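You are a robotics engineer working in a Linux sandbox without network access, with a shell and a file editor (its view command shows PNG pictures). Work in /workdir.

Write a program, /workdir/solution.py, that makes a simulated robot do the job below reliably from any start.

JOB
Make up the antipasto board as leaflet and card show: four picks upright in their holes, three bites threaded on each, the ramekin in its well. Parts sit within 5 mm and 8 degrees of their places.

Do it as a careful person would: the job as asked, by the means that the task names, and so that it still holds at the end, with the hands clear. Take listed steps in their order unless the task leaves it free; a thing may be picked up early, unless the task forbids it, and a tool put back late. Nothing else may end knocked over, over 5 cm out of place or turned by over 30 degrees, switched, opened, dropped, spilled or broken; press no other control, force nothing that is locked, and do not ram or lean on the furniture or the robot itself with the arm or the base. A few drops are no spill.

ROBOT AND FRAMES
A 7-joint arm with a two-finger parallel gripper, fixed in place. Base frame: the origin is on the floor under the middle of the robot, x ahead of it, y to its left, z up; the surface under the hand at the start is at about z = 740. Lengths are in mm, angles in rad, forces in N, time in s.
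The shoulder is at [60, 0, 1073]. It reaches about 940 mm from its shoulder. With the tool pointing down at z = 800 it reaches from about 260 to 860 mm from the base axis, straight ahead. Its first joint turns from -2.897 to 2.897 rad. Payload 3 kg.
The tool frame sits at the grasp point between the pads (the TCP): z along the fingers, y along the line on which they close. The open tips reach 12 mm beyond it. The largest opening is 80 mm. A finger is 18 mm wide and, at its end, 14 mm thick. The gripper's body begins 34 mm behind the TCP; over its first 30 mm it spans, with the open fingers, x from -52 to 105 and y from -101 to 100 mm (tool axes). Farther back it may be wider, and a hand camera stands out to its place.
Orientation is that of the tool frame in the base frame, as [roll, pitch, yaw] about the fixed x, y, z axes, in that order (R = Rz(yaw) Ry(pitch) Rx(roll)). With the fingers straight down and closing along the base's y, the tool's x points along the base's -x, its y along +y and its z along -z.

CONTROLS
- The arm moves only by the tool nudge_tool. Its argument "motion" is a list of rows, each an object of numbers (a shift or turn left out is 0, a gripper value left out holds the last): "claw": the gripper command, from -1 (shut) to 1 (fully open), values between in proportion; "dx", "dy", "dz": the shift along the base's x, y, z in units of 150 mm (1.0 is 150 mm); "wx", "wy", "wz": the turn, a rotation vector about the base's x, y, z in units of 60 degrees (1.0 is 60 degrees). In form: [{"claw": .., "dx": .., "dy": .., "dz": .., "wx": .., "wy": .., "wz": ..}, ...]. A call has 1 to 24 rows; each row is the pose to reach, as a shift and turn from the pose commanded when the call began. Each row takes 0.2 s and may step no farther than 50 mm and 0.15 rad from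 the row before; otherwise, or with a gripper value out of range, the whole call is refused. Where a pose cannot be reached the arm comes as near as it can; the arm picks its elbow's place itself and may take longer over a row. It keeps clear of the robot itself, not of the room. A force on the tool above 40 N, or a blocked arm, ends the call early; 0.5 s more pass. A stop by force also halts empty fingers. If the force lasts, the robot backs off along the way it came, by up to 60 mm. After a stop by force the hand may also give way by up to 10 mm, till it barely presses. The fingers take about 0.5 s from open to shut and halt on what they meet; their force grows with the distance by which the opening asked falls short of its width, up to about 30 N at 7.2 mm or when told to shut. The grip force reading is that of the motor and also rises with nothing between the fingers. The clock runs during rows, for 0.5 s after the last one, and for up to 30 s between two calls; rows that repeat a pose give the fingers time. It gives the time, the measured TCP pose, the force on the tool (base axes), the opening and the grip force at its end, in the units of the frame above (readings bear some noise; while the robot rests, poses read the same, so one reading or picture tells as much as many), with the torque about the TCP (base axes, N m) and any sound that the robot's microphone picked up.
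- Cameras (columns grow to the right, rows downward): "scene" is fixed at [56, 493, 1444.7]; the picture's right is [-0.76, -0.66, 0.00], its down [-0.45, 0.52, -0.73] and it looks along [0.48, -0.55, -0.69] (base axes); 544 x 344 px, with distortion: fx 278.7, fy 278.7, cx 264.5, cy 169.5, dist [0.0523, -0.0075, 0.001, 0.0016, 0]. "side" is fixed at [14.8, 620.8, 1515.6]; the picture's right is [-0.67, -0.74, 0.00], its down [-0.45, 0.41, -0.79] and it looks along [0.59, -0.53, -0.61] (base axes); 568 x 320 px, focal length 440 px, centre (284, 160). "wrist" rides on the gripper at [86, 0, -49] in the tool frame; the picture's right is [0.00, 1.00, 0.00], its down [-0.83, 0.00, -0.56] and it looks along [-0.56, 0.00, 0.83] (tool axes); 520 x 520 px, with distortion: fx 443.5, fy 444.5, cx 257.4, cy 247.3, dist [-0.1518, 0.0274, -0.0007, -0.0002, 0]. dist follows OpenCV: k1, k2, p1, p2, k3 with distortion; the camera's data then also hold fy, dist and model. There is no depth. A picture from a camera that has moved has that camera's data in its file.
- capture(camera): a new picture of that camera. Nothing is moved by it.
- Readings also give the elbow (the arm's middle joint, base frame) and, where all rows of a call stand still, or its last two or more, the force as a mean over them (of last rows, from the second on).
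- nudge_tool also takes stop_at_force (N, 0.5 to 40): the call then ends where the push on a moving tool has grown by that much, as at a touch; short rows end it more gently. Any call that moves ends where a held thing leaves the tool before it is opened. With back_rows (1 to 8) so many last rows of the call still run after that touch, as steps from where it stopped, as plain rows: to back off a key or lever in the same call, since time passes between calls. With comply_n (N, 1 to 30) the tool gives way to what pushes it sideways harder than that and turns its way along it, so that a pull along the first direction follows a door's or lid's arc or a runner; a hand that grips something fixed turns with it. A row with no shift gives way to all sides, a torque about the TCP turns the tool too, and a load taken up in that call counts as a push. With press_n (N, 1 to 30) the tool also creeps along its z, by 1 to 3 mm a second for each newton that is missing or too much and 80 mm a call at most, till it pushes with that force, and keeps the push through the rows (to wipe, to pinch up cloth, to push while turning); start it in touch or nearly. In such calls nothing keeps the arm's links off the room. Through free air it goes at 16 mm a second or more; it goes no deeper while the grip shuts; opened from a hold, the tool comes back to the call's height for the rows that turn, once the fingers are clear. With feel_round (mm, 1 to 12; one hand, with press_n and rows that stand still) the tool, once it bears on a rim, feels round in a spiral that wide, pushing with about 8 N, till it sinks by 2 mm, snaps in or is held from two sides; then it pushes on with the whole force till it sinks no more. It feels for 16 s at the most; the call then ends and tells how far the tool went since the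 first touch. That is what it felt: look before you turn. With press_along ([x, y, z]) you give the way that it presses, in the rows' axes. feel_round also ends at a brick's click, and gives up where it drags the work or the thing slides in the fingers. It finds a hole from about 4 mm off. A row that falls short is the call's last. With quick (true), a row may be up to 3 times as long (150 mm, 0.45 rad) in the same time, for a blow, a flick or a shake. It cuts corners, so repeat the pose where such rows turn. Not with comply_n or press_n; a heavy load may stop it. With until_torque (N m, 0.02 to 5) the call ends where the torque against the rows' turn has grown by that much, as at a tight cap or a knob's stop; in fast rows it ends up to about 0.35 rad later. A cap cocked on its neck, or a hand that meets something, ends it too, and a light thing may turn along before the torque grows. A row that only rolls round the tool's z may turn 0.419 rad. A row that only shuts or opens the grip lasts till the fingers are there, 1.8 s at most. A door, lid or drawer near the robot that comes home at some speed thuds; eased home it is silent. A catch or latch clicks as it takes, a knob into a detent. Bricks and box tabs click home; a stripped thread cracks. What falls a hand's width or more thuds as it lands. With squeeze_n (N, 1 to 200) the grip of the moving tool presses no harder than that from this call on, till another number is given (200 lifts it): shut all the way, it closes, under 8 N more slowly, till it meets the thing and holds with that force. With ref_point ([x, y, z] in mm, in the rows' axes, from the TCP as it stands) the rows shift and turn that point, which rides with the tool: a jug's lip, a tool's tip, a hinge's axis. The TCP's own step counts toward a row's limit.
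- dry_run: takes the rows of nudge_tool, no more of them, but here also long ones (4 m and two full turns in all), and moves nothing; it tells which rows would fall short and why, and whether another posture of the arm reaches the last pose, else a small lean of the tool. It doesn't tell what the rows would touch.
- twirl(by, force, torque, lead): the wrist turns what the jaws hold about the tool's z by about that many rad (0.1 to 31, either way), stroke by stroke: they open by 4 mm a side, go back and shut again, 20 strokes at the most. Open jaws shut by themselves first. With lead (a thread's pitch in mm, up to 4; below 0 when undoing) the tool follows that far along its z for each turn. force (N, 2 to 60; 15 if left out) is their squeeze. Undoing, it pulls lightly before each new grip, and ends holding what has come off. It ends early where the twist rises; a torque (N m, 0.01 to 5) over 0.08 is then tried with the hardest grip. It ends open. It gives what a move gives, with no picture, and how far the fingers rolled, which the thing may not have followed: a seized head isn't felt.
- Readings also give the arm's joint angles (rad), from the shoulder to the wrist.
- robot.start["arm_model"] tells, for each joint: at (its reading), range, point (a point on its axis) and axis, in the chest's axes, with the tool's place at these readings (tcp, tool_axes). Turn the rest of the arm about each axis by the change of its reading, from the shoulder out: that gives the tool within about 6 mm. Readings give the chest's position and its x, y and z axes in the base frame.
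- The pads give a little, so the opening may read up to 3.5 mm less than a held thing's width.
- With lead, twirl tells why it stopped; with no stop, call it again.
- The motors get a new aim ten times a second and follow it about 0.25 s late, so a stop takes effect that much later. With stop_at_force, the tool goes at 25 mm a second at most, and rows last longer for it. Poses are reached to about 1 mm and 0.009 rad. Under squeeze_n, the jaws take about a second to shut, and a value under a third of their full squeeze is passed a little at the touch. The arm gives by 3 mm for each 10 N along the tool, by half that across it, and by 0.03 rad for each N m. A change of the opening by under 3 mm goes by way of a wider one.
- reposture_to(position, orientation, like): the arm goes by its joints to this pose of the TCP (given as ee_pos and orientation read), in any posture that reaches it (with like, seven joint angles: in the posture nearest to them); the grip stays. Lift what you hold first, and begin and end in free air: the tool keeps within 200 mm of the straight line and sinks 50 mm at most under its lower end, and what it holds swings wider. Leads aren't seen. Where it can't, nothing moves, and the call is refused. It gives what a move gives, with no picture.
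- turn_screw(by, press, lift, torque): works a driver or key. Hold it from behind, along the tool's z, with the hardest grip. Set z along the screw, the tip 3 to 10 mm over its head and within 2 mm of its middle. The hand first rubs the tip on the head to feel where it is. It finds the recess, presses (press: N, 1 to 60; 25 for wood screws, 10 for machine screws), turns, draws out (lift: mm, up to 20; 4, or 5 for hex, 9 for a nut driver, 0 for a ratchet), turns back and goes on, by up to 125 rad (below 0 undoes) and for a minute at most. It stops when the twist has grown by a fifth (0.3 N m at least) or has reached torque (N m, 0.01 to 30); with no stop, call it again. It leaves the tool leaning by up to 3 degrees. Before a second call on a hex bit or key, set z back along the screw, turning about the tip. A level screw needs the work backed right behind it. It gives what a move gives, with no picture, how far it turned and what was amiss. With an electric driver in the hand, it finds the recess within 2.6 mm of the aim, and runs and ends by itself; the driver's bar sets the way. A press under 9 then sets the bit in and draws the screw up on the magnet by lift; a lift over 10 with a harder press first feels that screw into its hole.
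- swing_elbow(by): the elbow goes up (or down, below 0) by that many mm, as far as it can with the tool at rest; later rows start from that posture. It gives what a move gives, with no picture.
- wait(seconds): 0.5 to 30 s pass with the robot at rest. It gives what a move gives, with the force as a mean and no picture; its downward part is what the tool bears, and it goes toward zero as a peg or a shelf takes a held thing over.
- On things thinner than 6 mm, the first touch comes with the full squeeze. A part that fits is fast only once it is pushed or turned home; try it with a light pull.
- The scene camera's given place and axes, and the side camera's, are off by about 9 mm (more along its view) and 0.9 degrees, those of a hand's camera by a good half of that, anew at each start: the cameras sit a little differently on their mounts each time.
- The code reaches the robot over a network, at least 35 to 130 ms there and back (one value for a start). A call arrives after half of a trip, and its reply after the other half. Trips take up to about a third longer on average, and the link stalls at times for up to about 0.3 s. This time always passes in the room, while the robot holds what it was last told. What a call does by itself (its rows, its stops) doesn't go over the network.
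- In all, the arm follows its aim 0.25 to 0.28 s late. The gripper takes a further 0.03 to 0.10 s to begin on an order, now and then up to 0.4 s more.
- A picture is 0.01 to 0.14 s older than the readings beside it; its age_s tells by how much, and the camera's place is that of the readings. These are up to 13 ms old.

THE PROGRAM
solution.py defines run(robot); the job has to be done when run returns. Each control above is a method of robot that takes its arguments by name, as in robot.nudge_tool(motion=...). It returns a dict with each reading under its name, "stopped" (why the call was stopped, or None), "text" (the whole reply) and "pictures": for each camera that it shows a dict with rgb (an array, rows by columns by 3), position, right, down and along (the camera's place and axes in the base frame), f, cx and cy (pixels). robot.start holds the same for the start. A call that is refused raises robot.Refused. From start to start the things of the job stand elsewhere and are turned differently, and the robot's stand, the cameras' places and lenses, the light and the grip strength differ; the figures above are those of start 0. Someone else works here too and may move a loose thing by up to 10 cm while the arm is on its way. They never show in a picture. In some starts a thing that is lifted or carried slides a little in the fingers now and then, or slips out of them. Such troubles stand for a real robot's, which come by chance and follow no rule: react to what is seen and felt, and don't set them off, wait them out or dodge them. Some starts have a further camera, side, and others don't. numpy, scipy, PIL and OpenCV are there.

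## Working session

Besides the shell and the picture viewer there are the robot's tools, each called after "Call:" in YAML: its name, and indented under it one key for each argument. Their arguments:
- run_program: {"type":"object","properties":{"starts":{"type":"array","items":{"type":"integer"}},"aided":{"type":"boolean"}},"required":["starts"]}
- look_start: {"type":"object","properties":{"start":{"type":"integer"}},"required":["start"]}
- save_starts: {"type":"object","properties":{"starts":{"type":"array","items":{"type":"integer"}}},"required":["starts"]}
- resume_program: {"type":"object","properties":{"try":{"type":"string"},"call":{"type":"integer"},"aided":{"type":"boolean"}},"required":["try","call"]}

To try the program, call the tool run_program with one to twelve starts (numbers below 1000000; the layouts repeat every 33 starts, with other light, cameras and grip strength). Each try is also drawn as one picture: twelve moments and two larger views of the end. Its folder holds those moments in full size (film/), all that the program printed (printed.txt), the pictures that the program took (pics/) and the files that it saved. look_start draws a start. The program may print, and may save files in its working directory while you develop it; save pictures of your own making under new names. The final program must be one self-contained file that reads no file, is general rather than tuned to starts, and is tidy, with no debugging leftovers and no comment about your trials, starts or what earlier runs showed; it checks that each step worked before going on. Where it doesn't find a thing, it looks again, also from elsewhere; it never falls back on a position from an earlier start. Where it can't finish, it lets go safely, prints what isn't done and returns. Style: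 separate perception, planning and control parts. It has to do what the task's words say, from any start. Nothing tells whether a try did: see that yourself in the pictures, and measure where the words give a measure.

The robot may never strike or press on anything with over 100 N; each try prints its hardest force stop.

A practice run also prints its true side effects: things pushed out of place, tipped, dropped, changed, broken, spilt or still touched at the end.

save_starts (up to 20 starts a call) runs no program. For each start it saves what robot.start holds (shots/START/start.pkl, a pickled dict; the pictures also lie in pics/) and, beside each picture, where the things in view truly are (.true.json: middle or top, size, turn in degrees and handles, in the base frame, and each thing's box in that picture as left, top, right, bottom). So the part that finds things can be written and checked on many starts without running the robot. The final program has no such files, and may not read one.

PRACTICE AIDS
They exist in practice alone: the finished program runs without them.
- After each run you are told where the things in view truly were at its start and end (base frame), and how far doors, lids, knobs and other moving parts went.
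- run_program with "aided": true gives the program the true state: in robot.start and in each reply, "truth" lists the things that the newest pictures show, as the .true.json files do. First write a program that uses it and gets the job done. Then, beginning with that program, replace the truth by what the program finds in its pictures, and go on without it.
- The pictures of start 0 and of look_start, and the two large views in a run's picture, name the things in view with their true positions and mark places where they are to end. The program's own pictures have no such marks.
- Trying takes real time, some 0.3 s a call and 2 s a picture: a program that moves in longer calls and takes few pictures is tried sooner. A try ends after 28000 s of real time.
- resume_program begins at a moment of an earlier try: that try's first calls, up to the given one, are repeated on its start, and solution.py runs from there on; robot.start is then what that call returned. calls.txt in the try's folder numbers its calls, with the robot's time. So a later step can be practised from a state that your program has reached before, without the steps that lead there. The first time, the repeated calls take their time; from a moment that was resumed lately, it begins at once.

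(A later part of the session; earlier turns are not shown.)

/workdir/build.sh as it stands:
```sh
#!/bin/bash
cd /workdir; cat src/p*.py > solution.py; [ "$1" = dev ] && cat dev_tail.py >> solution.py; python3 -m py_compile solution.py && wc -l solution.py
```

Call:
run_program:
  starts: [50,51]
  aided: true

```text
start 50: the program ran to its end; ended at 294 s after 140 calls; force stops 0; side effects: none; picture: runs/016_start50/film.png
truly, at the start (base frame, mm): antipasto board middle [706.0, 152.0, 756.0], turned -91.0 degrees; cocktail pick middle [697.0, 502.0, 812.0], turned -64.0 degrees; cocktail pick middle [714.0, 466.0, 812.0], turned -64.0 degrees; cocktail pick middle [732.0, 430.0, 812.0], turned -64.0 degrees; cocktail pick middle [750.0, 394.0, 812.0], turned -64.0 degrees; olive ramekin middle [444.0, 363.0, 757.0], turned 15.0 degrees; mozzarella ball middle [861.0, -314.0, 752.0], turned -41.0 degrees; cherry tomato middle [711.0, -49.0, 762.0], turned -25.0 degrees; green olive middle [759.0, -350.0, 752.0], turned 49.0 degrees; salami chunk middle [814.0, 186.0, 748.0], turned -130.0 degrees; cheese cube middle [854.0, -180.0, 750.0], turned -160.0 degrees; green olive middle [564.0, 7.0, 752.0], turned 130.0 degrees; mozzarella ball middle [780.0, -237.0, 762.0], turned -90.0 degrees; cherry tomato middle [725.0, -185.0, 762.0], turned -172.0 degrees; green olive middle [598.0, -330.0, 752.0], turned -51.0 degrees; salami chunk middle [482.0, 46.0, 748.0], turned -66.0 degrees
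truly, at the end (base frame, mm): antipasto board middle [706.0, 152.0, 756.0], turned -91.0 degrees; cocktail pick middle [696.0, 502.0, 812.0], turned -64.0 degrees; cocktail pick middle [707.0, 219.0, 816.0], turned -141.0 degrees; cocktail pick middle [732.0, 430.0, 812.0], turned -64.0 degrees; cocktail pick middle [707.0, 276.0, 816.0], turned -84.0 degrees; olive ramekin middle [444.0, 363.0, 757.0], turned 15.0 degrees; mozzarella ball middle [861.0, -314.0, 752.0], turned -41.0 degrees; cherry tomato middle [711.0, -49.0, 762.0], turned -25.0 degrees; green olive middle [759.0, -350.0, 752.0], turned 49.0 degrees; salami chunk middle [814.0, 186.0, 748.0], turned -130.0 degrees; cheese cube middle [854.0, -180.0, 750.0], turned -160.0 degrees; green olive middle [564.0, 7.0, 752.0], turned 130.0 degrees; mozzarella ball middle [707.0, 276.0, 798.0], turned 29.0 degrees; cherry tomato middle [725.0, -185.0, 762.0], turned -172.0 degrees; green olive middle [598.0, -330.0, 752.0], turned -51.0 degrees; salami chunk middle [707.0, 219.0, 794.0], turned -157.0 degrees
board error [[-0.002, 0.566], [0.0, 0.147]]
after unfold [0.351, -0.318, -0.024, 2.337, -0.007, 1.121, 0.012] [486.5, 143.6, 1100.4] None
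board error [[-0.004, 0.628], [0.0, 0.34]]
board error [[-0.003, 0.789], [0.0, 0.289]]
Not done: pick 3, pick 4, mozzarella on pick 3, salami on pick 4, tomato on pick 1, cheese on pick 2, tomato on pick 3, cheese on pick 4, olive on pick 1, olive on pick 2, olive on pick 3, olive on pick 4, ramekin in its well

start 51: the program ran to its end; ended at 297 s after 138 calls; force stops 0; side effects: none; picture: runs/016_start51/film.png
truly, at the start (base frame, mm): antipasto board middle [515.0, 232.0, 756.0], turned 8.0 degrees; cocktail pick middle [553.0, 470.0, 812.0], turned -66.0 degrees; cocktail pick middle [570.0, 433.0, 812.0], turned -66.0 degrees; cocktail pick middle [586.0, 397.0, 812.0], turned -66.0 degrees; cocktail pick middle [602.0, 360.0, 812.0], turned -66.0 degrees; olive ramekin middle [704.0, 418.0, 757.0], turned 135.0 degrees; mozzarella ball middle [704.0, -334.0, 752.0], turned -126.0 degrees; cherry tomato middle [420.0, -53.0, 752.0], turned 90.0 degrees; green olive middle [755.0, -272.0, 752.0], turned -145.0 degrees; salami chunk middle [645.0, 29.0, 748.0], turned 79.0 degrees; cheese cube middle [586.0, -105.0, 760.0], turned -4.0 degrees; green olive middle [670.0, -116.0, 762.0], turned 69.0 degrees; mozzarella ball middle [393.0, -229.0, 752.0], turned -148.0 degrees; cherry tomato middle [548.0, 18.0, 752.0], turned -139.0 degrees; green olive middle [696.0, 93.0, 752.0], turned -59.0 degrees; salami chunk middle [717.0, 165.0, 748.0], turned 178.0 degrees
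truly, at the end (base frame, mm): antipasto board middle [515.0, 232.0, 756.0], turned 8.0 degrees; cocktail pick middle [449.0, 223.0, 816.0], turned -3.0 degrees; cocktail pick middle [391.0, 215.0, 816.0], turned -163.0 degrees; cocktail pick middle [586.0, 397.0, 812.0], turned -66.0 degrees; cocktail pick middle [602.0, 360.0, 812.0], turned -66.0 degrees; olive ramekin middle [704.0, 418.0, 757.0], turned 135.0 degrees; mozzarella ball middle [704.0, -334.0, 752.0], turned -126.0 degrees; cherry tomato middle [420.0, -53.0, 752.0], turned 90.0 degrees; green olive middle [755.0, -272.0, 752.0], turned -145.0 degrees; salami chunk middle [449.0, 223.0, 794.0], turned 100.0 degrees; cheese cube middle [586.0, -105.0, 760.0], turned -4.0 degrees; green olive middle [670.0, -116.0, 762.0], turned 69.0 degrees; mozzarella ball middle [391.0, 216.0, 798.0], turned -95.0 degrees; cherry tomato middle [548.0, 18.0, 752.0], turned -139.0 degrees; green olive middle [696.0, 93.0, 752.0], turned -59.0 degrees; salami chunk middle [717.0, 165.0, 748.0], turned 178.0 degrees
board error [[-0.0, 0.354], [0.0, 0.35]]
after unfold [0.524, -0.314, -0.002, 2.334, 0.002, 1.126, -0.003] [450.3, 224.1, 1100.1] None
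board error [[0.0, 0.199], [-0.001, 0.393]]
board error [[0.0, 0.146], [-0.001, 0.156]]
Not done: pick 3, pick 4, mozzarella on pick 3, salami on pick 4, tomato on pick 1, cheese on pick 2, tomato on pick 3, cheese on pick 4, olive on pick 1, olive on pick 2, olive on pick 3, olive on pick 4, ramekin in its well
```

```bash
cd /workdir && ./build.sh dev
```

```text
1911 solution.py
```

Call:
run_program:
  starts: [52,53,54,55,56,57,58,59,60,61,62,63]
  aided: true

```text
start 52: the program ran to its end; ended at 780 s after 413 calls; force stops 0; side effects: none; picture: runs/017_start52/film.png
truly, at the start (base frame, mm): antipasto board middle [604.0, 111.0, 756.0], turned 84.0 degrees; cocktail pick middle [682.0, 489.0, 812.0], turned -98.0 degrees; cocktail pick middle [677.0, 449.0, 812.0], turned -98.0 degrees; cocktail pick middle [671.0, 410.0, 812.0], turned -98.0 degrees; cocktail pick middle [666.0, 370.0, 812.0], turned -98.0 degrees; olive ramekin middle [541.0, 393.0, 757.0], turned 56.0 degrees; mozzarella ball middle [710.0, -364.0, 752.0], turned -81.0 degrees; cherry tomato middle [741.0, 166.0, 752.0], turned 18.0 degrees; green olive middle [403.0, -263.0, 752.0], turned -162.0 degrees; salami chunk middle [477.0, -69.0, 748.0], turned 118.0 degrees; cheese cube middle [833.0, -362.0, 750.0], turned -131.0 degrees; green olive middle [583.0, -94.0, 762.0], turned -43.0 degrees; mozzarella ball middle [613.0, -209.0, 762.0], turned 111.0 degrees; cherry tomato middle [827.0, -285.0, 752.0], turned 5.0 degrees; green olive middle [509.0, -213.0, 752.0], turned -172.0 degrees; salami chunk middle [817.0, -226.0, 748.0], turned 86.0 degrees
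truly, at the end (base frame, mm): antipasto board middle [604.0, 111.0, 756.0], turned 84.0 degrees; cocktail pick middle [609.0, 160.0, 816.0], turned 144.0 degrees; cocktail pick middle [603.0, 102.0, 816.0], turned -179.0 degrees; cocktail pick middle [598.0, 44.0, 816.0], turned 166.0 degrees; cocktail pick middle [592.0, -14.0, 816.0], turned 151.0 degrees; olive ramekin middle [541.0, 393.0, 757.0], turned 56.0 degrees; mozzarella ball middle [604.0, 101.0, 798.0], turned -11.0 degrees; cherry tomato middle [593.0, -14.0, 823.0], turned -47.0 degrees; green olive middle [403.0, -263.0, 752.0], turned -162.0 degrees; salami chunk middle [597.0, 45.0, 794.0], turned 52.0 degrees; cheese cube middle [833.0, -362.0, 750.0], turned -131.0 degrees; green olive middle [583.0, -94.0, 762.0], turned -43.0 degrees; mozzarella ball middle [592.0, -13.0, 798.0], turned -150.0 degrees; cherry tomato middle [827.0, -285.0, 752.0], turned 5.0 degrees; green olive middle [509.0, -213.0, 752.0], turned -172.0 degrees; salami chunk middle [610.0, 159.0, 794.0], turned 61.0 degrees
salami on pick 4: the arm was stopped on its way (stopped in row 7: the held thing left the tool; the commanded pose is now the measured one)
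salami on pick 4: the salami is not where it was
salami on pick 4: the arm fell short of its pose
tomato on pick 3: the arm fell short of its pose
cheese on pick 4: the arm fell short of its pose
tomato on pick 3: the arm fell short of its pose
cheese on pick 4: the arm fell short of its pose
tomato on pick 3: the arm fell short of its pose
next part: the arm fell short of its pose
cheese on pick 4: the arm fell short of its pose
tomato on pick 3: the arm fell short of its pose
cheese on pick 4: the arm fell short of its pose
tomato on pick 3: the arm fell short of its pose
next part: the arm fell short of its pose
cheese on pick 4: the arm fell short of its pose
next part: the arm fell short of its pose
tomato on pick 3: the arm fell short of its pose
cheese on pick 4: the arm fell short of its pose
tomato on pick 3: the arm fell short of its pose
Giving up: too many setbacks in one step
clearing the hand: the arm fell short of its pose
clearing the hand: the arm fell short of its pose
clearing the hand: the arm fell short of its pose
Not done: tomato on pick 3, cheese on pick 4, olive on pick 1, olive on pick 2, olive on pick 3, olive on pick 4, ramekin in its well

start 53: the program ran to its end; ended at 708 s after 365 calls; force stops 0; side effects: none; picture: runs/017_start53/film.png
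truly, at the start (base frame, mm): antipasto board middle [319.0, 434.0, 756.0], turned -165.0 degrees; cocktail pick middle [207.0, 787.0, 812.0], turned -18.0 degrees; cocktail pick middle [245.0, 774.0, 812.0], turned -18.0 degrees; cocktail pick middle [283.0, 762.0, 812.0], turned -18.0 degrees; cocktail pick middle [321.0, 750.0, 812.0], turned -18.0 degrees; olive ramekin middle [420.0, 678.0, 757.0], turned -43.0 degrees; mozzarella ball middle [496.0, 568.0, 752.0], turned 123.0 degrees; cherry tomato middle [756.0, 310.0, 762.0], turned -2.0 degrees; green olive middle [542.0, 323.0, 762.0], turned 128.0 degrees; salami chunk middle [433.0, 250.0, 748.0], turned -77.0 degrees; cheese cube middle [702.0, 402.0, 755.0], turned 169.0 degrees; green olive middle [532.0, 193.0, 752.0], turned -74.0 degrees; mozzarella ball middle [764.0, 178.0, 752.0], turned 79.0 degrees; cherry tomato middle [595.0, 202.0, 752.0], turned 28.0 degrees; green olive middle [646.0, 293.0, 762.0], turned -36.0 degrees; salami chunk middle [653.0, 81.0, 748.0], turned -52.0 degrees
truly, at the end (base frame, mm): antipasto board middle [319.0, 434.0, 756.0], turned -165.0 degrees; cocktail pick middle [272.0, 422.0, 816.0], turned 95.0 degrees; cocktail pick middle [328.0, 437.0, 816.0], turned 20.0 degrees; olive ramekin middle [209.0, 405.0, 771.0], turned 137.0 degrees; mozzarella ball middle [328.0, 436.0, 798.0], turned -12.0 degrees; cherry tomato middle [328.0, 437.0, 823.0], turned 58.0 degrees; green olive middle [384.0, 450.0, 834.0], turned -127.0 degrees; salami chunk middle [385.0, 452.0, 794.0], turned -33.0 degrees; cheese cube middle [383.0, 452.0, 812.0], turned -165.0 degrees; green olive middle [440.0, 466.0, 847.0], turned -15.0 degrees; mozzarella ball middle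 [440.0, 466.0, 798.0], turned 123.0 degrees; cherry tomato middle [440.0, 465.0, 823.0], turned 28.0 degrees; green olive middle [329.0, 436.0, 847.0], turned 68.0 degrees; salami chunk middle [272.0, 422.0, 794.0], turned -83.0 degrees; cheese cube middle [272.0, 421.0, 812.0], turned -165.0 degrees; green olive middle [271.0, 422.0, 834.0], turned 154.0 degrees
The board is made up.

start 54: the program ran to its end; ended at 771 s after 397 calls; force stops 0; side effects: none; picture: runs/017_start54/film.png
truly, at the start (base frame, mm): antipasto board middle [593.0, 150.0, 756.0], turned -90.0 degrees; cocktail pick middle [550.0, 489.0, 812.0], turned -93.0 degrees; cocktail pick middle [548.0, 449.0, 812.0], turned -93.0 degrees; cocktail pick middle [546.0, 409.0, 812.0], turned -93.0 degrees; cocktail pick middle [544.0, 369.0, 812.0], turned -93.0 degrees; olive ramekin middle [434.0, 197.0, 757.0], turned -69.0 degrees; mozzarella ball middle [452.0, -86.0, 752.0], turned -75.0 degrees; cherry tomato middle [696.0, -367.0, 752.0], turned -34.0 degrees; green olive middle [787.0, -216.0, 752.0], turned -175.0 degrees; salami chunk middle [557.0, -288.0, 754.0], turned -67.0 degrees; cheese cube middle [646.0, -99.0, 760.0], turned 3.0 degrees; green olive middle [560.0, -94.0, 762.0], turned 47.0 degrees; mozzarella ball middle [703.0, 171.0, 752.0], turned 99.0 degrees; cherry tomato middle [816.0, -60.0, 752.0], turned -59.0 degrees; green olive middle [458.0, -23.0, 752.0], turned -151.0 degrees; salami chunk middle [448.0, -168.0, 748.0], turned 75.0 degrees
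truly, at the end (base frame, mm): antipasto board middle [593.0, 150.0, 756.0], turned -90.0 degrees; cocktail pick middle [593.0, 101.0, 816.0], turned -49.0 degrees; cocktail pick middle [593.0, 159.0, 816.0], turned -45.0 degrees; cocktail pick middle [593.0, 218.0, 816.0], turned -176.0 degrees; cocktail pick middle [593.0, 275.0, 816.0], turned -176.0 degrees; olive ramekin middle [593.0, 35.0, 771.0], turned -132.0 degrees; mozzarella ball middle [593.0, 275.0, 798.0], turned 106.0 degrees; cherry tomato middle [593.0, 159.0, 823.0], turned -50.0 degrees; green olive middle [593.0, 102.0, 834.0], turned -141.0 degrees; salami chunk middle [593.0, 102.0, 794.0], turned -114.0 degrees; cheese cube middle [592.0, 218.0, 812.0], turned -90.0 degrees; green olive middle [593.0, 217.0, 834.0], turned 33.0 degrees; mozzarella ball middle [593.0, 159.0, 798.0], turned 114.0 degrees; cherry tomato middle [593.0, 276.0, 823.0], turned -134.0 degrees; green olive middle [594.0, 275.0, 847.0], turned 14.0 degrees; salami chunk middle [593.0, 218.0, 794.0], turned 135.0 degrees
olive on pick 3: the arm was stopped on its way (stopped in row 10: the held thing left the tool; the commanded pose is now the measured one)
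olive on pick 3: the arm was stopped on its way (stopped in row 23: the held thing left the tool; the commanded pose is now the measured one)
The board is made up.

start 55: the program ran to its end; ended at 757 s after 384 calls; force stops 0; side effects: none; picture: runs/017_start55/film.png
truly, at the start (base frame, mm): antipasto board middle [554.0, 263.0, 756.0], turned 94.0 degrees; cocktail pick middle [499.0, 585.0, 812.0], turned -110.0 degrees; cocktail pick middle [485.0, 547.0, 812.0], turned -110.0 degrees; cocktail pick middle [471.0, 510.0, 812.0], turned -110.0 degrees; cocktail pick middle [457.0, 472.0, 812.0], turned -110.0 degrees; olive ramekin middle [630.0, 504.0, 757.0], turned 170.0 degrees; mozzarella ball middle [612.0, -93.0, 762.0], turned 118.0 degrees; cherry tomato middle [689.0, 303.0, 752.0], turned -113.0 degrees; green olive middle [687.0, 150.0, 752.0], turned -96.0 degrees; salami chunk middle [470.0, -15.0, 748.0], turned -29.0 degrees; cheese cube middle [831.0, 21.0, 750.0], turned -175.0 degrees; green olive middle [711.0, 95.0, 752.0], turned 154.0 degrees; mozzarella ball middle [577.0, -150.0, 762.0], turned 89.0 degrees; cherry tomato middle [711.0, 201.0, 752.0], turned -175.0 degrees; green olive middle [566.0, -237.0, 752.0], turned 56.0 degrees; salami chunk middle [728.0, -148.0, 754.0], turned -52.0 degrees
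truly, at the end (base frame, mm): antipasto board middle [554.0, 263.0, 756.0], turned 94.0 degrees; cocktail pick middle [551.0, 312.0, 816.0], turned 147.0 degrees; cocktail pick middle [555.0, 254.0, 816.0], turned 174.0 degrees; cocktail pick middle [564.0, 138.0, 816.0], turned -138.0 degrees; olive ramekin middle [547.0, 377.0, 771.0], turned 3.0 degrees; mozzarella ball middle [556.0, 254.0, 798.0], turned -177.0 degrees; cherry tomato middle [564.0, 138.0, 823.0], turned -138.0 degrees; green olive middle [560.0, 196.0, 834.0], turned 148.0 degrees; salami chunk middle [560.0, 196.0, 794.0], turned -86.0 degrees; cheese cube middle [550.0, 312.0, 812.0], turned 4.0 degrees; green olive middle [556.0, 255.0, 847.0], turned -127.0 degrees; mozzarella ball middle [564.0, 138.0, 798.0], turned 168.0 degrees; cherry tomato middle [556.0, 254.0, 823.0], turned 101.0 degrees; green olive middle [551.0, 312.0, 834.0], turned 179.0 degrees; salami chunk middle [551.0, 312.0, 794.0], turned 76.0 degrees; cheese cube middle [559.0, 196.0, 812.0], turned -176.0 degrees
The board is made up.

start 56: the program ran to its end; ended at 724 s after 370 calls; force stops 0; side effects: none; picture: runs/017_start56/film.png
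truly, at the start (base frame, mm): antipasto board middle [632.0, 108.0, 756.0], turned -89.0 degrees; cocktail pick middle [568.0, 451.0, 812.0], turned -95.0 degrees; cocktail pick middle [565.0, 411.0, 812.0], turned -95.0 degrees; cocktail pick middle [562.0, 371.0, 812.0], turned -95.0 degrees; cocktail pick middle [559.0, 331.0, 812.0], turned -95.0 degrees; olive ramekin middle [695.0, 328.0, 757.0], turned 77.0 degrees; mozzarella ball middle [827.0, -183.0, 752.0], turned 48.0 degrees; cherry tomato middle [787.0, 63.0, 752.0], turned -56.0 degrees; green olive middle [593.0, -365.0, 752.0], turned 43.0 degrees; salami chunk middle [625.0, -186.0, 758.0], turned -37.0 degrees; cheese cube middle [588.0, -312.0, 760.0], turned -36.0 degrees; green olive middle [727.0, 48.0, 752.0], turned 55.0 degrees; mozzarella ball middle [429.0, -41.0, 752.0], turned -114.0 degrees; cherry tomato middle [519.0, -6.0, 752.0], turned 41.0 degrees; green olive middle [773.0, -61.0, 752.0], turned 65.0 degrees; salami chunk middle [661.0, -309.0, 758.0], turned 33.0 degrees
truly, at the end (base frame, mm): antipasto board middle [632.0, 108.0, 756.0], turned -89.0 degrees; cocktail pick middle [633.0, 58.0, 816.0], turned 156.0 degrees; cocktail pick middle [632.0, 116.0, 816.0], turned 152.0 degrees; cocktail pick middle [631.0, 174.0, 816.0], turned 174.0 degrees; cocktail pick middle [630.0, 233.0, 816.0], turned -128.0 degrees; olive ramekin middle [634.0, -8.0, 771.0], turned -81.0 degrees; mozzarella ball middle [633.0, 116.0, 798.0], turned -41.0 degrees; cherry tomato middle [632.0, 117.0, 823.0], turned -70.0 degrees; green olive middle [634.0, 59.0, 834.0], turned 148.0 degrees; salami chunk middle [630.0, 174.0, 794.0], turned -21.0 degrees; cheese cube middle [630.0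, 174.0, 812.0], turned 91.0 degrees; green olive middle [632.0, 174.0, 834.0], turned -79.0 degrees; mozzarella ball middle [630.0, 233.0, 798.0], turned 52.0 degrees; cherry tomato middle [631.0, 233.0, 823.0], turned 12.0 degrees; green olive middle [633.0, 117.0, 847.0], turned 125.0 degrees; salami chunk middle [633.0, 58.0, 794.0], turned 34.0 degrees
The board is made up.

start 57: the program ran to its end; ended at 733 s after 373 calls; force stops 0; side effects: none; picture: runs/017_start57/film.png
truly, at the start (base frame, mm): antipasto board middle [513.0, 173.0, 756.0], turned 12.0 degrees; cocktail pick middle [503.0, 455.0, 812.0], turned -63.0 degrees; cocktail pick middle [521.0, 420.0, 812.0], turned -63.0 degrees; cocktail pick middle [539.0, 384.0, 812.0], turned -63.0 degrees; cocktail pick middle [557.0, 348.0, 812.0], turned -63.0 degrees; olive ramekin middle [661.0, 380.0, 757.0], turned -139.0 degrees; mozzarella ball middle [743.0, -28.0, 752.0], turned 92.0 degrees; cherry tomato middle [684.0, -32.0, 752.0], turned -150.0 degrees; green olive middle [751.0, -391.0, 752.0], turned 154.0 degrees; salami chunk middle [778.0, -238.0, 748.0], turned 38.0 degrees; cheese cube middle [688.0, -104.0, 760.0], turned -93.0 degrees; green olive middle [533.0, -180.0, 762.0], turned 155.0 degrees; mozzarella ball middle [631.0, -35.0, 752.0], turned -25.0 degrees; cherry tomato middle [501.0, -376.0, 752.0], turned 175.0 degrees; green olive middle [494.0, -90.0, 752.0], turned 45.0 degrees; salami chunk middle [663.0, -431.0, 748.0], turned -2.0 degrees
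truly, at the end (base frame, mm): antipasto board middle [513.0, 173.0, 756.0], turned 12.0 degrees; cocktail pick middle [561.0, 183.0, 816.0], turned -170.0 degrees; cocktail pick middle [505.0, 172.0, 816.0], turned -156.0 degrees; cocktail pick middle [391.0, 148.0, 816.0], turned -172.0 degrees; cocktail pick middle [447.0, 159.0, 816.0], turned -152.0 degrees; olive ramekin middle [625.0, 196.0, 771.0], turned -64.0 degrees; mozzarella ball middle [504.0, 171.0, 798.0], turned 134.0 degrees; cherry tomato middle [391.0, 148.0, 823.0], turned 163.0 degrees; green olive middle [505.0, 172.0, 847.0], turned -31.0 degrees; salami chunk middle [447.0, 159.0, 794.0], turned 35.0 degrees; cheese cube middle [561.0, 182.0, 812.0], turned -168.0 degrees; green olive middle [447.0, 159.0, 834.0], turned 151.0 degrees; mozzarella ball middle [391.0, 148.0, 798.0], turned 47.0 degrees; cherry tomato middle [505.0, 172.0, 823.0], turned 171.0 degrees; green olive middle [391.0, 148.0, 847.0], turned 71.0 degrees; salami chunk middle [561.0, 183.0, 794.0], turned 130.0 degrees
olive on pick 3: the olive has moved
The board is made up.

start 58: the program ran to its end; ended at 784 s after 393 calls; force stops 0; side effects: none; picture: runs/017_start58/film.png
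truly, at the start (base frame, mm): antipasto board middle [698.0, 150.0, 756.0], turned 85.0 degrees; cocktail pick middle [599.0, 489.0, 812.0], turned -101.0 degrees; cocktail pick middle [591.0, 450.0, 812.0], turned -101.0 degrees; cocktail pick middle [584.0, 410.0, 812.0], turned -101.0 degrees; cocktail pick middle [576.0, 371.0, 812.0], turned -101.0 degrees; olive ramekin middle [717.0, 388.0, 757.0], turned -66.0 degrees; mozzarella ball middle [438.0, -97.0, 752.0], turned 92.0 degrees; cherry tomato middle [632.0, -358.0, 752.0], turned -140.0 degrees; green olive middle [724.0, -321.0, 752.0], turned -165.0 degrees; salami chunk middle [518.0, -106.0, 748.0], turned -153.0 degrees; cheese cube middle [662.0, -277.0, 760.0], turned 28.0 degrees; green olive middle [818.0, -128.0, 752.0], turned -175.0 degrees; mozzarella ball middle [515.0, -13.0, 752.0], turned 166.0 degrees; cherry tomato middle [849.0, -290.0, 752.0], turned -118.0 degrees; green olive middle [757.0, -161.0, 762.0], turned 88.0 degrees; salami chunk middle [817.0, -62.0, 748.0], turned 56.0 degrees
truly, at the end (base frame, mm): antipasto board middle [698.0, 150.0, 756.0], turned 85.0 degrees; cocktail pick middle [703.0, 198.0, 816.0], turned 140.0 degrees; cocktail pick middle [697.0, 141.0, 816.0], turned 142.0 degrees; cocktail pick middle [686.0, 26.0, 816.0], turned -144.0 degrees; olive ramekin middle [709.0, 264.0, 771.0], turned -163.0 degrees; mozzarella ball middle [686.0, 26.0, 798.0], turned -124.0 degrees; cherry tomato middle [687.0, 26.0, 823.0], turned 170.0 degrees; green olive middle [697.0, 140.0, 847.0], turned 145.0 degrees; salami chunk middle [692.0, 83.0, 794.0], turned -144.0 degrees; cheese cube middle [702.0, 198.0, 812.0], turned -6.0 degrees; green olive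 middle [692.0, 83.0, 834.0], turned 134.0 degrees; mozzarella ball middle [697.0, 140.0, 798.0], turned 145.0 degrees; cherry tomato middle [698.0, 141.0, 823.0], turned 87.0 degrees; green olive middle [703.0, 199.0, 834.0], turned 18.0 degrees; salami chunk middle [703.0, 199.0, 794.0], turned -77.0 degrees; cheese cube middle [692.0, 83.0, 812.0], turned -5.0 degrees
salami on pick 4: the salami has moved
The board is made up.

start 59: the program ran to its end; ended at 768 s after 383 calls; force stops 0; side effects: none; picture: runs/017_start59/film.png
truly, at the start (base frame, mm): antipasto board middle [552.0, 166.0, 756.0], turned 175.0 degrees; cocktail pick middle [502.0, 461.0, 812.0], turned -100.0 degrees; cocktail pick middle [495.0, 422.0, 812.0], turned -100.0 degrees; cocktail pick middle [488.0, 382.0, 812.0], turned -100.0 degrees; cocktail pick middle [482.0, 343.0, 812.0], turned -100.0 degrees; olive ramekin middle [681.0, 411.0, 757.0], turned 88.0 degrees; mozzarella ball middle [421.0, -58.0, 752.0], turned 158.0 degrees; cherry tomato middle [761.0, -197.0, 752.0], turned -59.0 degrees; green olive middle [659.0, -20.0, 752.0], turned -47.0 degrees; salami chunk middle [561.0, 52.0, 748.0], turned 10.0 degrees; cheese cube middle [366.0, -85.0, 750.0], turned 18.0 degrees; green olive middle [595.0, 3.0, 752.0], turned 129.0 degrees; mozzarella ball middle [774.0, -271.0, 752.0], turned -129.0 degrees; cherry tomato middle [707.0, -383.0, 752.0], turned -119.0 degrees; green olive middle [667.0, 25.0, 752.0], turned -84.0 degrees; salami chunk middle [515.0, -269.0, 753.0], turned 47.0 degrees
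truly, at the end (base frame, mm): antipasto board middle [552.0, 166.0, 756.0], turned 175.0 degrees; cocktail pick middle [560.0, 166.0, 816.0], turned -109.0 degrees; cocktail pick middle [502.0, 170.0, 816.0], turned -45.0 degrees; cocktail pick middle [676.0, 156.0, 816.0], turned 156.0 degrees; olive ramekin middle [438.0, 175.0, 771.0], turned 36.0 degrees; mozzarella ball middle [676.0, 156.0, 798.0], turned -41.0 degrees; cherry tomato middle [676.0, 156.0, 823.0], turned -62.0 degrees; green olive middle [560.0, 165.0, 847.0], turned 67.0 degrees; salami chunk middle [618.0, 161.0, 794.0], turned -40.0 degrees; cheese cube middle [502.0, 170.0, 812.0], turned 85.0 degrees; green olive middle [618.0, 161.0, 834.0], turned 81.0 degrees; mozzarella ball middle [561.0, 166.0, 798.0], turned -119.0 degrees; cherry tomato middle [560.0, 166.0, 823.0], turned 26.0 degrees; green olive middle [502.0, 170.0, 834.0], turned -179.0 degrees; salami chunk middle [503.0, 170.0, 794.0], turned 129.0 degrees; cheese cube middle [618.0, 161.0, 812.0], turned -95.0 degrees
salami on pick 4: the arm was stopped on its way (stopped in row 7: the held thing left the tool; the commanded pose is now the measured one)
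The board is made up.

start 60: the program ran to its end; ended at 732 s after 372 calls; force stops 0; side effects: none; picture: runs/017_start60/film.png
truly, at the start (base frame, mm): antipasto board middle [382.0, 367.0, 756.0], turned 97.0 degrees; cocktail pick middle [232.0, 741.0, 812.0], turned -21.0 degrees; cocktail pick middle [270.0, 727.0, 812.0], turned -21.0 degrees; cocktail pick middle [307.0, 713.0, 812.0], turned -21.0 degrees; cocktail pick middle [344.0, 699.0, 812.0], turned -21.0 degrees; olive ramekin middle [175.0, 586.0, 757.0], turned 131.0 degrees; mozzarella ball middle [610.0, 396.0, 752.0], turned -29.0 degrees; cherry tomato middle [622.0, 217.0, 762.0], turned 133.0 degrees; green olive middle [627.0, 87.0, 752.0], turned 36.0 degrees; salami chunk middle [870.0, 138.0, 748.0], turned -122.0 degrees; cheese cube middle [786.0, 126.0, 750.0], turned -143.0 degrees; green olive middle [801.0, 357.0, 752.0], turned -37.0 degrees; mozzarella ball middle [472.0, 543.0, 752.0], turned -69.0 degrees; cherry tomato middle [586.0, 112.0, 752.0], turned -85.0 degrees; green olive middle [853.0, 309.0, 752.0], turned 162.0 degrees; salami chunk middle [677.0, 52.0, 748.0], turned -128.0 degrees
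truly, at the end (base frame, mm): antipasto board middle [382.0, 367.0, 756.0], turned 97.0 degrees; cocktail pick middle [376.0, 415.0, 816.0], turned -131.0 degrees; cocktail pick middle [383.0, 358.0, 816.0], turned -107.0 degrees; cocktail pick middle [397.0, 243.0, 816.0], turned 17.0 degrees; cocktail pick middle [390.0, 301.0, 816.0], turned -143.0 degrees; olive ramekin middle [368.0, 481.0, 771.0], turned 169.0 degrees; mozzarella ball middle [383.0, 359.0, 798.0], turned 68.0 degrees; cherry tomato middle [397.0, 242.0, 823.0], turned 102.0 degrees; green olive middle [391.0, 300.0, 834.0], turned -2.0 degrees; salami chunk middle [376.0, 416.0, 794.0], turned 19.0 degrees; cheese cube middle [390.0, 300.0, 812.0], turned 99.0 degrees; green olive middle [383.0, 359.0, 847.0], turned 45.0 degrees; mozzarella ball middle [397.0, 243.0, 798.0], turned -168.0 degrees; cherry tomato middle [383.0, 358.0, 823.0], turned -49.0 degrees; green olive middle [375.0, 416.0, 834.0], turned -86.0 degrees; salami chunk middle [390.0, 302.0, 794.0], turned -32.0 degrees
cheese on pick 2: the cheese has moved
The board is made up.

start 61: the program ran to its end; ended at 1249 s after 623 calls; force stops 0; side effects: none; picture: runs/017_start61/film.png
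truly, at the start (base frame, mm): antipasto board middle [548.0, 100.0, 756.0], turned 38.0 degrees; cocktail pick middle [638.0, 426.0, 812.0], turned -115.0 degrees; cocktail pick middle [621.0, 390.0, 812.0], turned -115.0 degrees; cocktail pick middle [604.0, 353.0, 812.0], turned -115.0 degrees; cocktail pick middle [587.0, 317.0, 812.0], turned -115.0 degrees; olive ramekin middle [680.0, 512.0, 757.0], turned -104.0 degrees; mozzarella ball middle [656.0, -155.0, 762.0], turned -155.0 degrees; cherry tomato middle [713.0, -176.0, 762.0], turned 118.0 degrees; green olive middle [770.0, -264.0, 752.0], turned -124.0 degrees; salami chunk middle [425.0, -100.0, 748.0], turned -172.0 degrees; cheese cube middle [508.0, -121.0, 750.0], turned -180.0 degrees; green olive middle [644.0, -214.0, 762.0], turned 102.0 degrees; mozzarella ball middle [860.0, -93.0, 752.0], turned 50.0 degrees; cherry tomato middle [607.0, -297.0, 762.0], turned 35.0 degrees; green olive middle [538.0, -313.0, 762.0], turned 146.0 degrees; salami chunk middle [683.0, -301.0, 758.0], turned 69.0 degrees
truly, at the end (base frame, mm): antipasto board middle [548.0, 100.0, 756.0], turned 38.0 degrees; cocktail pick middle [586.0, 131.0, 816.0], turned 166.0 degrees; cocktail pick middle [541.0, 94.0, 816.0], turned 151.0 degrees; cocktail pick middle [496.0, 59.0, 816.0], turned 168.0 degrees; cocktail pick middle [450.0, 23.0, 816.0], turned 170.0 degrees; olive ramekin middle [639.0, 171.0, 771.0], turned 73.0 degrees; mozzarella ball middle [451.0, 23.0, 798.0], turned -175.0 degrees; cherry tomato middle [540.0, 94.0, 823.0], turned -173.0 degrees; green olive middle [542.0, 95.0, 847.0], turned -132.0 degrees; salami chunk middle [495.0, 59.0, 794.0], turned 136.0 degrees; cheese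 cube middle [586.0, 131.0, 812.0], turned -52.0 degrees; green olive middle [587.0, 131.0, 834.0], turned -159.0 degrees; mozzarella ball middle [542.0, 95.0, 798.0], turned -94.0 degrees; cherry tomato middle [451.0, 24.0, 823.0], turned -1.0 degrees; green olive middle [450.0, 23.0, 847.0], turned -161.0 degrees; salami chunk middle [587.0, 131.0, 794.0], turned 63.0 degrees
mozzarella on pick 3: found no grasp for the mozzarella
mozzarella on pick 3: found no grasp for the mozzarella
mozzarella on pick 3: found no grasp for the mozzarella
mozzarella on pick 3: found no grasp for the mozzarella
mozzarella on pick 3: found no grasp for the mozzarella
mozzarella on pick 3: found no grasp for the mozzarella
mozzarella on pick 3: found no grasp for the mozzarella
mozzarella on pick 3: found no grasp for the mozzarella
mozzarella on pick 3: found no grasp for the mozzarella
mozzarella on pick 3: found no grasp for the mozzarella
mozzarella on pick 3: found no grasp for the mozzarella
mozzarella on pick 3: found no grasp for the mozzarella
olive on pick 2: the olive has moved
The board is made up.

start 62: the program ran to its end; ended at 730 s after 372 calls; force stops 0; side effects: none; picture: runs/017_start62/film.png
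truly, at the start (base frame, mm): antipasto board middle [559.0, 268.0, 756.0], turned 167.0 degrees; cocktail pick middle [582.0, 541.0, 812.0], turned -116.0 degrees; cocktail pick middle [565.0, 505.0, 812.0], turned -116.0 degrees; cocktail pick middle [547.0, 469.0, 812.0], turned -116.0 degrees; cocktail pick middle [530.0, 433.0, 812.0], turned -116.0 degrees; olive ramekin middle [753.0, 498.0, 757.0], turned 67.0 degrees; mozzarella ball middle [631.0, 58.0, 752.0], turned 8.0 degrees; cherry tomato middle [417.0, -36.0, 752.0], turned -51.0 degrees; green olive middle [603.0, 124.0, 752.0], turned 163.0 degrees; salami chunk middle [433.0, 64.0, 748.0], turned 137.0 degrees; cheese cube middle [680.0, -319.0, 750.0], turned 86.0 degrees; green olive middle [749.0, -71.0, 752.0], turned -129.0 degrees; mozzarella ball middle [393.0, -201.0, 752.0], turned -94.0 degrees; cherry tomato middle [488.0, -216.0, 752.0], turned -91.0 degrees; green olive middle [586.0, -269.0, 752.0], turned -139.0 degrees; salami chunk middle [763.0, -141.0, 748.0], turned 61.0 degrees
truly, at the end (base frame, mm): antipasto board middle [559.0, 268.0, 756.0], turned 167.0 degrees; cocktail pick middle [511.0, 279.0, 816.0], turned 145.0 degrees; cocktail pick middle [568.0, 266.0, 816.0], turned -178.0 degrees; cocktail pick middle [624.0, 253.0, 816.0], turned 171.0 degrees; cocktail pick middle [680.0, 240.0, 816.0], turned 59.0 degrees; olive ramekin middle [447.0, 294.0, 771.0], turned -18.0 degrees; mozzarella ball middle [567.0, 266.0, 798.0], turned -36.0 degrees; cherry tomato middle [568.0, 266.0, 823.0], turned -95.0 degrees; green olive middle [625.0, 253.0, 834.0], turned 105.0 degrees; salami chunk middle [511.0, 280.0, 794.0], turned 79.0 degrees; cheese cube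 middle [624.0, 253.0, 812.0], turned -13.0 degrees; green olive middle [511.0, 279.0, 834.0], turned -127.0 degrees; mozzarella ball middle [680.0, 240.0, 798.0], turned 104.0 degrees; cherry tomato middle [680.0, 240.0, 823.0], turned -102.0 degrees; green olive middle [569.0, 266.0, 847.0], turned -148.0 degrees; salami chunk middle [624.0, 253.0, 794.0], turned 71.0 degrees
tomato on pick 1: could not make out how the tomato lies
The board is made up.

start 63: the program ran to its end; ended at 807 s after 413 calls; force stops 0; side effects: none; picture: runs/017_start63/film.png
truly, at the start (base frame, mm): antipasto board middle [467.0, 277.0, 756.0], turned 141.0 degrees; cocktail pick middle [617.0, 604.0, 812.0], turned -91.0 degrees; cocktail pick middle [616.0, 564.0, 812.0], turned -91.0 degrees; cocktail pick middle [615.0, 524.0, 812.0], turned -91.0 degrees; cocktail pick middle [614.0, 484.0, 812.0], turned -91.0 degrees; olive ramekin middle [735.0, 418.0, 757.0], turned 19.0 degrees; mozzarella ball middle [746.0, -253.0, 752.0], turned 89.0 degrees; cherry tomato middle [731.0, 128.0, 752.0], turned -107.0 degrees; green olive middle [627.0, -137.0, 762.0], turned 118.0 degrees; salami chunk middle [625.0, -291.0, 748.0], turned -21.0 degrees; cheese cube middle [760.0, -32.0, 750.0], turned 46.0 degrees; green olive middle [581.0, -138.0, 762.0], turned 102.0 degrees; mozzarella ball middle [478.0, -150.0, 752.0], turned 176.0 degrees; cherry tomato middle [757.0, 60.0, 752.0], turned 115.0 degrees; green olive middle [508.0, 43.0, 750.0], turned -89.0 degrees; salami chunk middle [708.0, -66.0, 758.0], turned 46.0 degrees
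truly, at the end (base frame, mm): antipasto board middle [467.0, 277.0, 756.0], turned 141.0 degrees; cocktail pick middle [429.0, 308.0, 816.0], turned 117.0 degrees; cocktail pick middle [475.0, 271.0, 816.0], turned 176.0 degrees; olive ramekin middle [378.0, 350.0, 771.0], turned 126.0 degrees; mozzarella ball middle [475.0, 271.0, 798.0], turned 164.0 degrees; cherry tomato middle [565.0, 198.0, 823.0], turned -71.0 degrees; green olive middle [429.0, 308.0, 834.0], turned 78.0 degrees; salami chunk middle [430.0, 308.0, 794.0], turned -101.0 degrees; cheese cube middle [430.0, 308.0, 812.0], turned 140.0 degrees; green olive middle [474.0, 271.0, 847.0], turned -162.0 degrees; mozzarella ball middle [565.0, 198.0, 798.0], turned -134.0 degrees; cherry tomato middle [475.0, 272.0, 823.0], turned 161.0 degrees; green olive middle [564.0, 198.0, 847.0], turned 178.0 degrees; salami chunk middle [519.0, 235.0, 794.0], turned 142.0 degrees; cheese cube middle [519.0, 234.0, 812.0], turned 141.0 degrees; green olive middle [520.0, 235.0, 834.0], turned 3.0 degrees
mozzarella on pick 3: the mozzarella has moved
salami on pick 4: the arm was stopped on its way (stopped in row 20: the held thing left the tool; the commanded pose is now the measured one)
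ramekin in its well: the arm was stopped on its way (stopped in row 9: the held thing left the tool; the commanded pose is now the measured one)
The board is made up.
```

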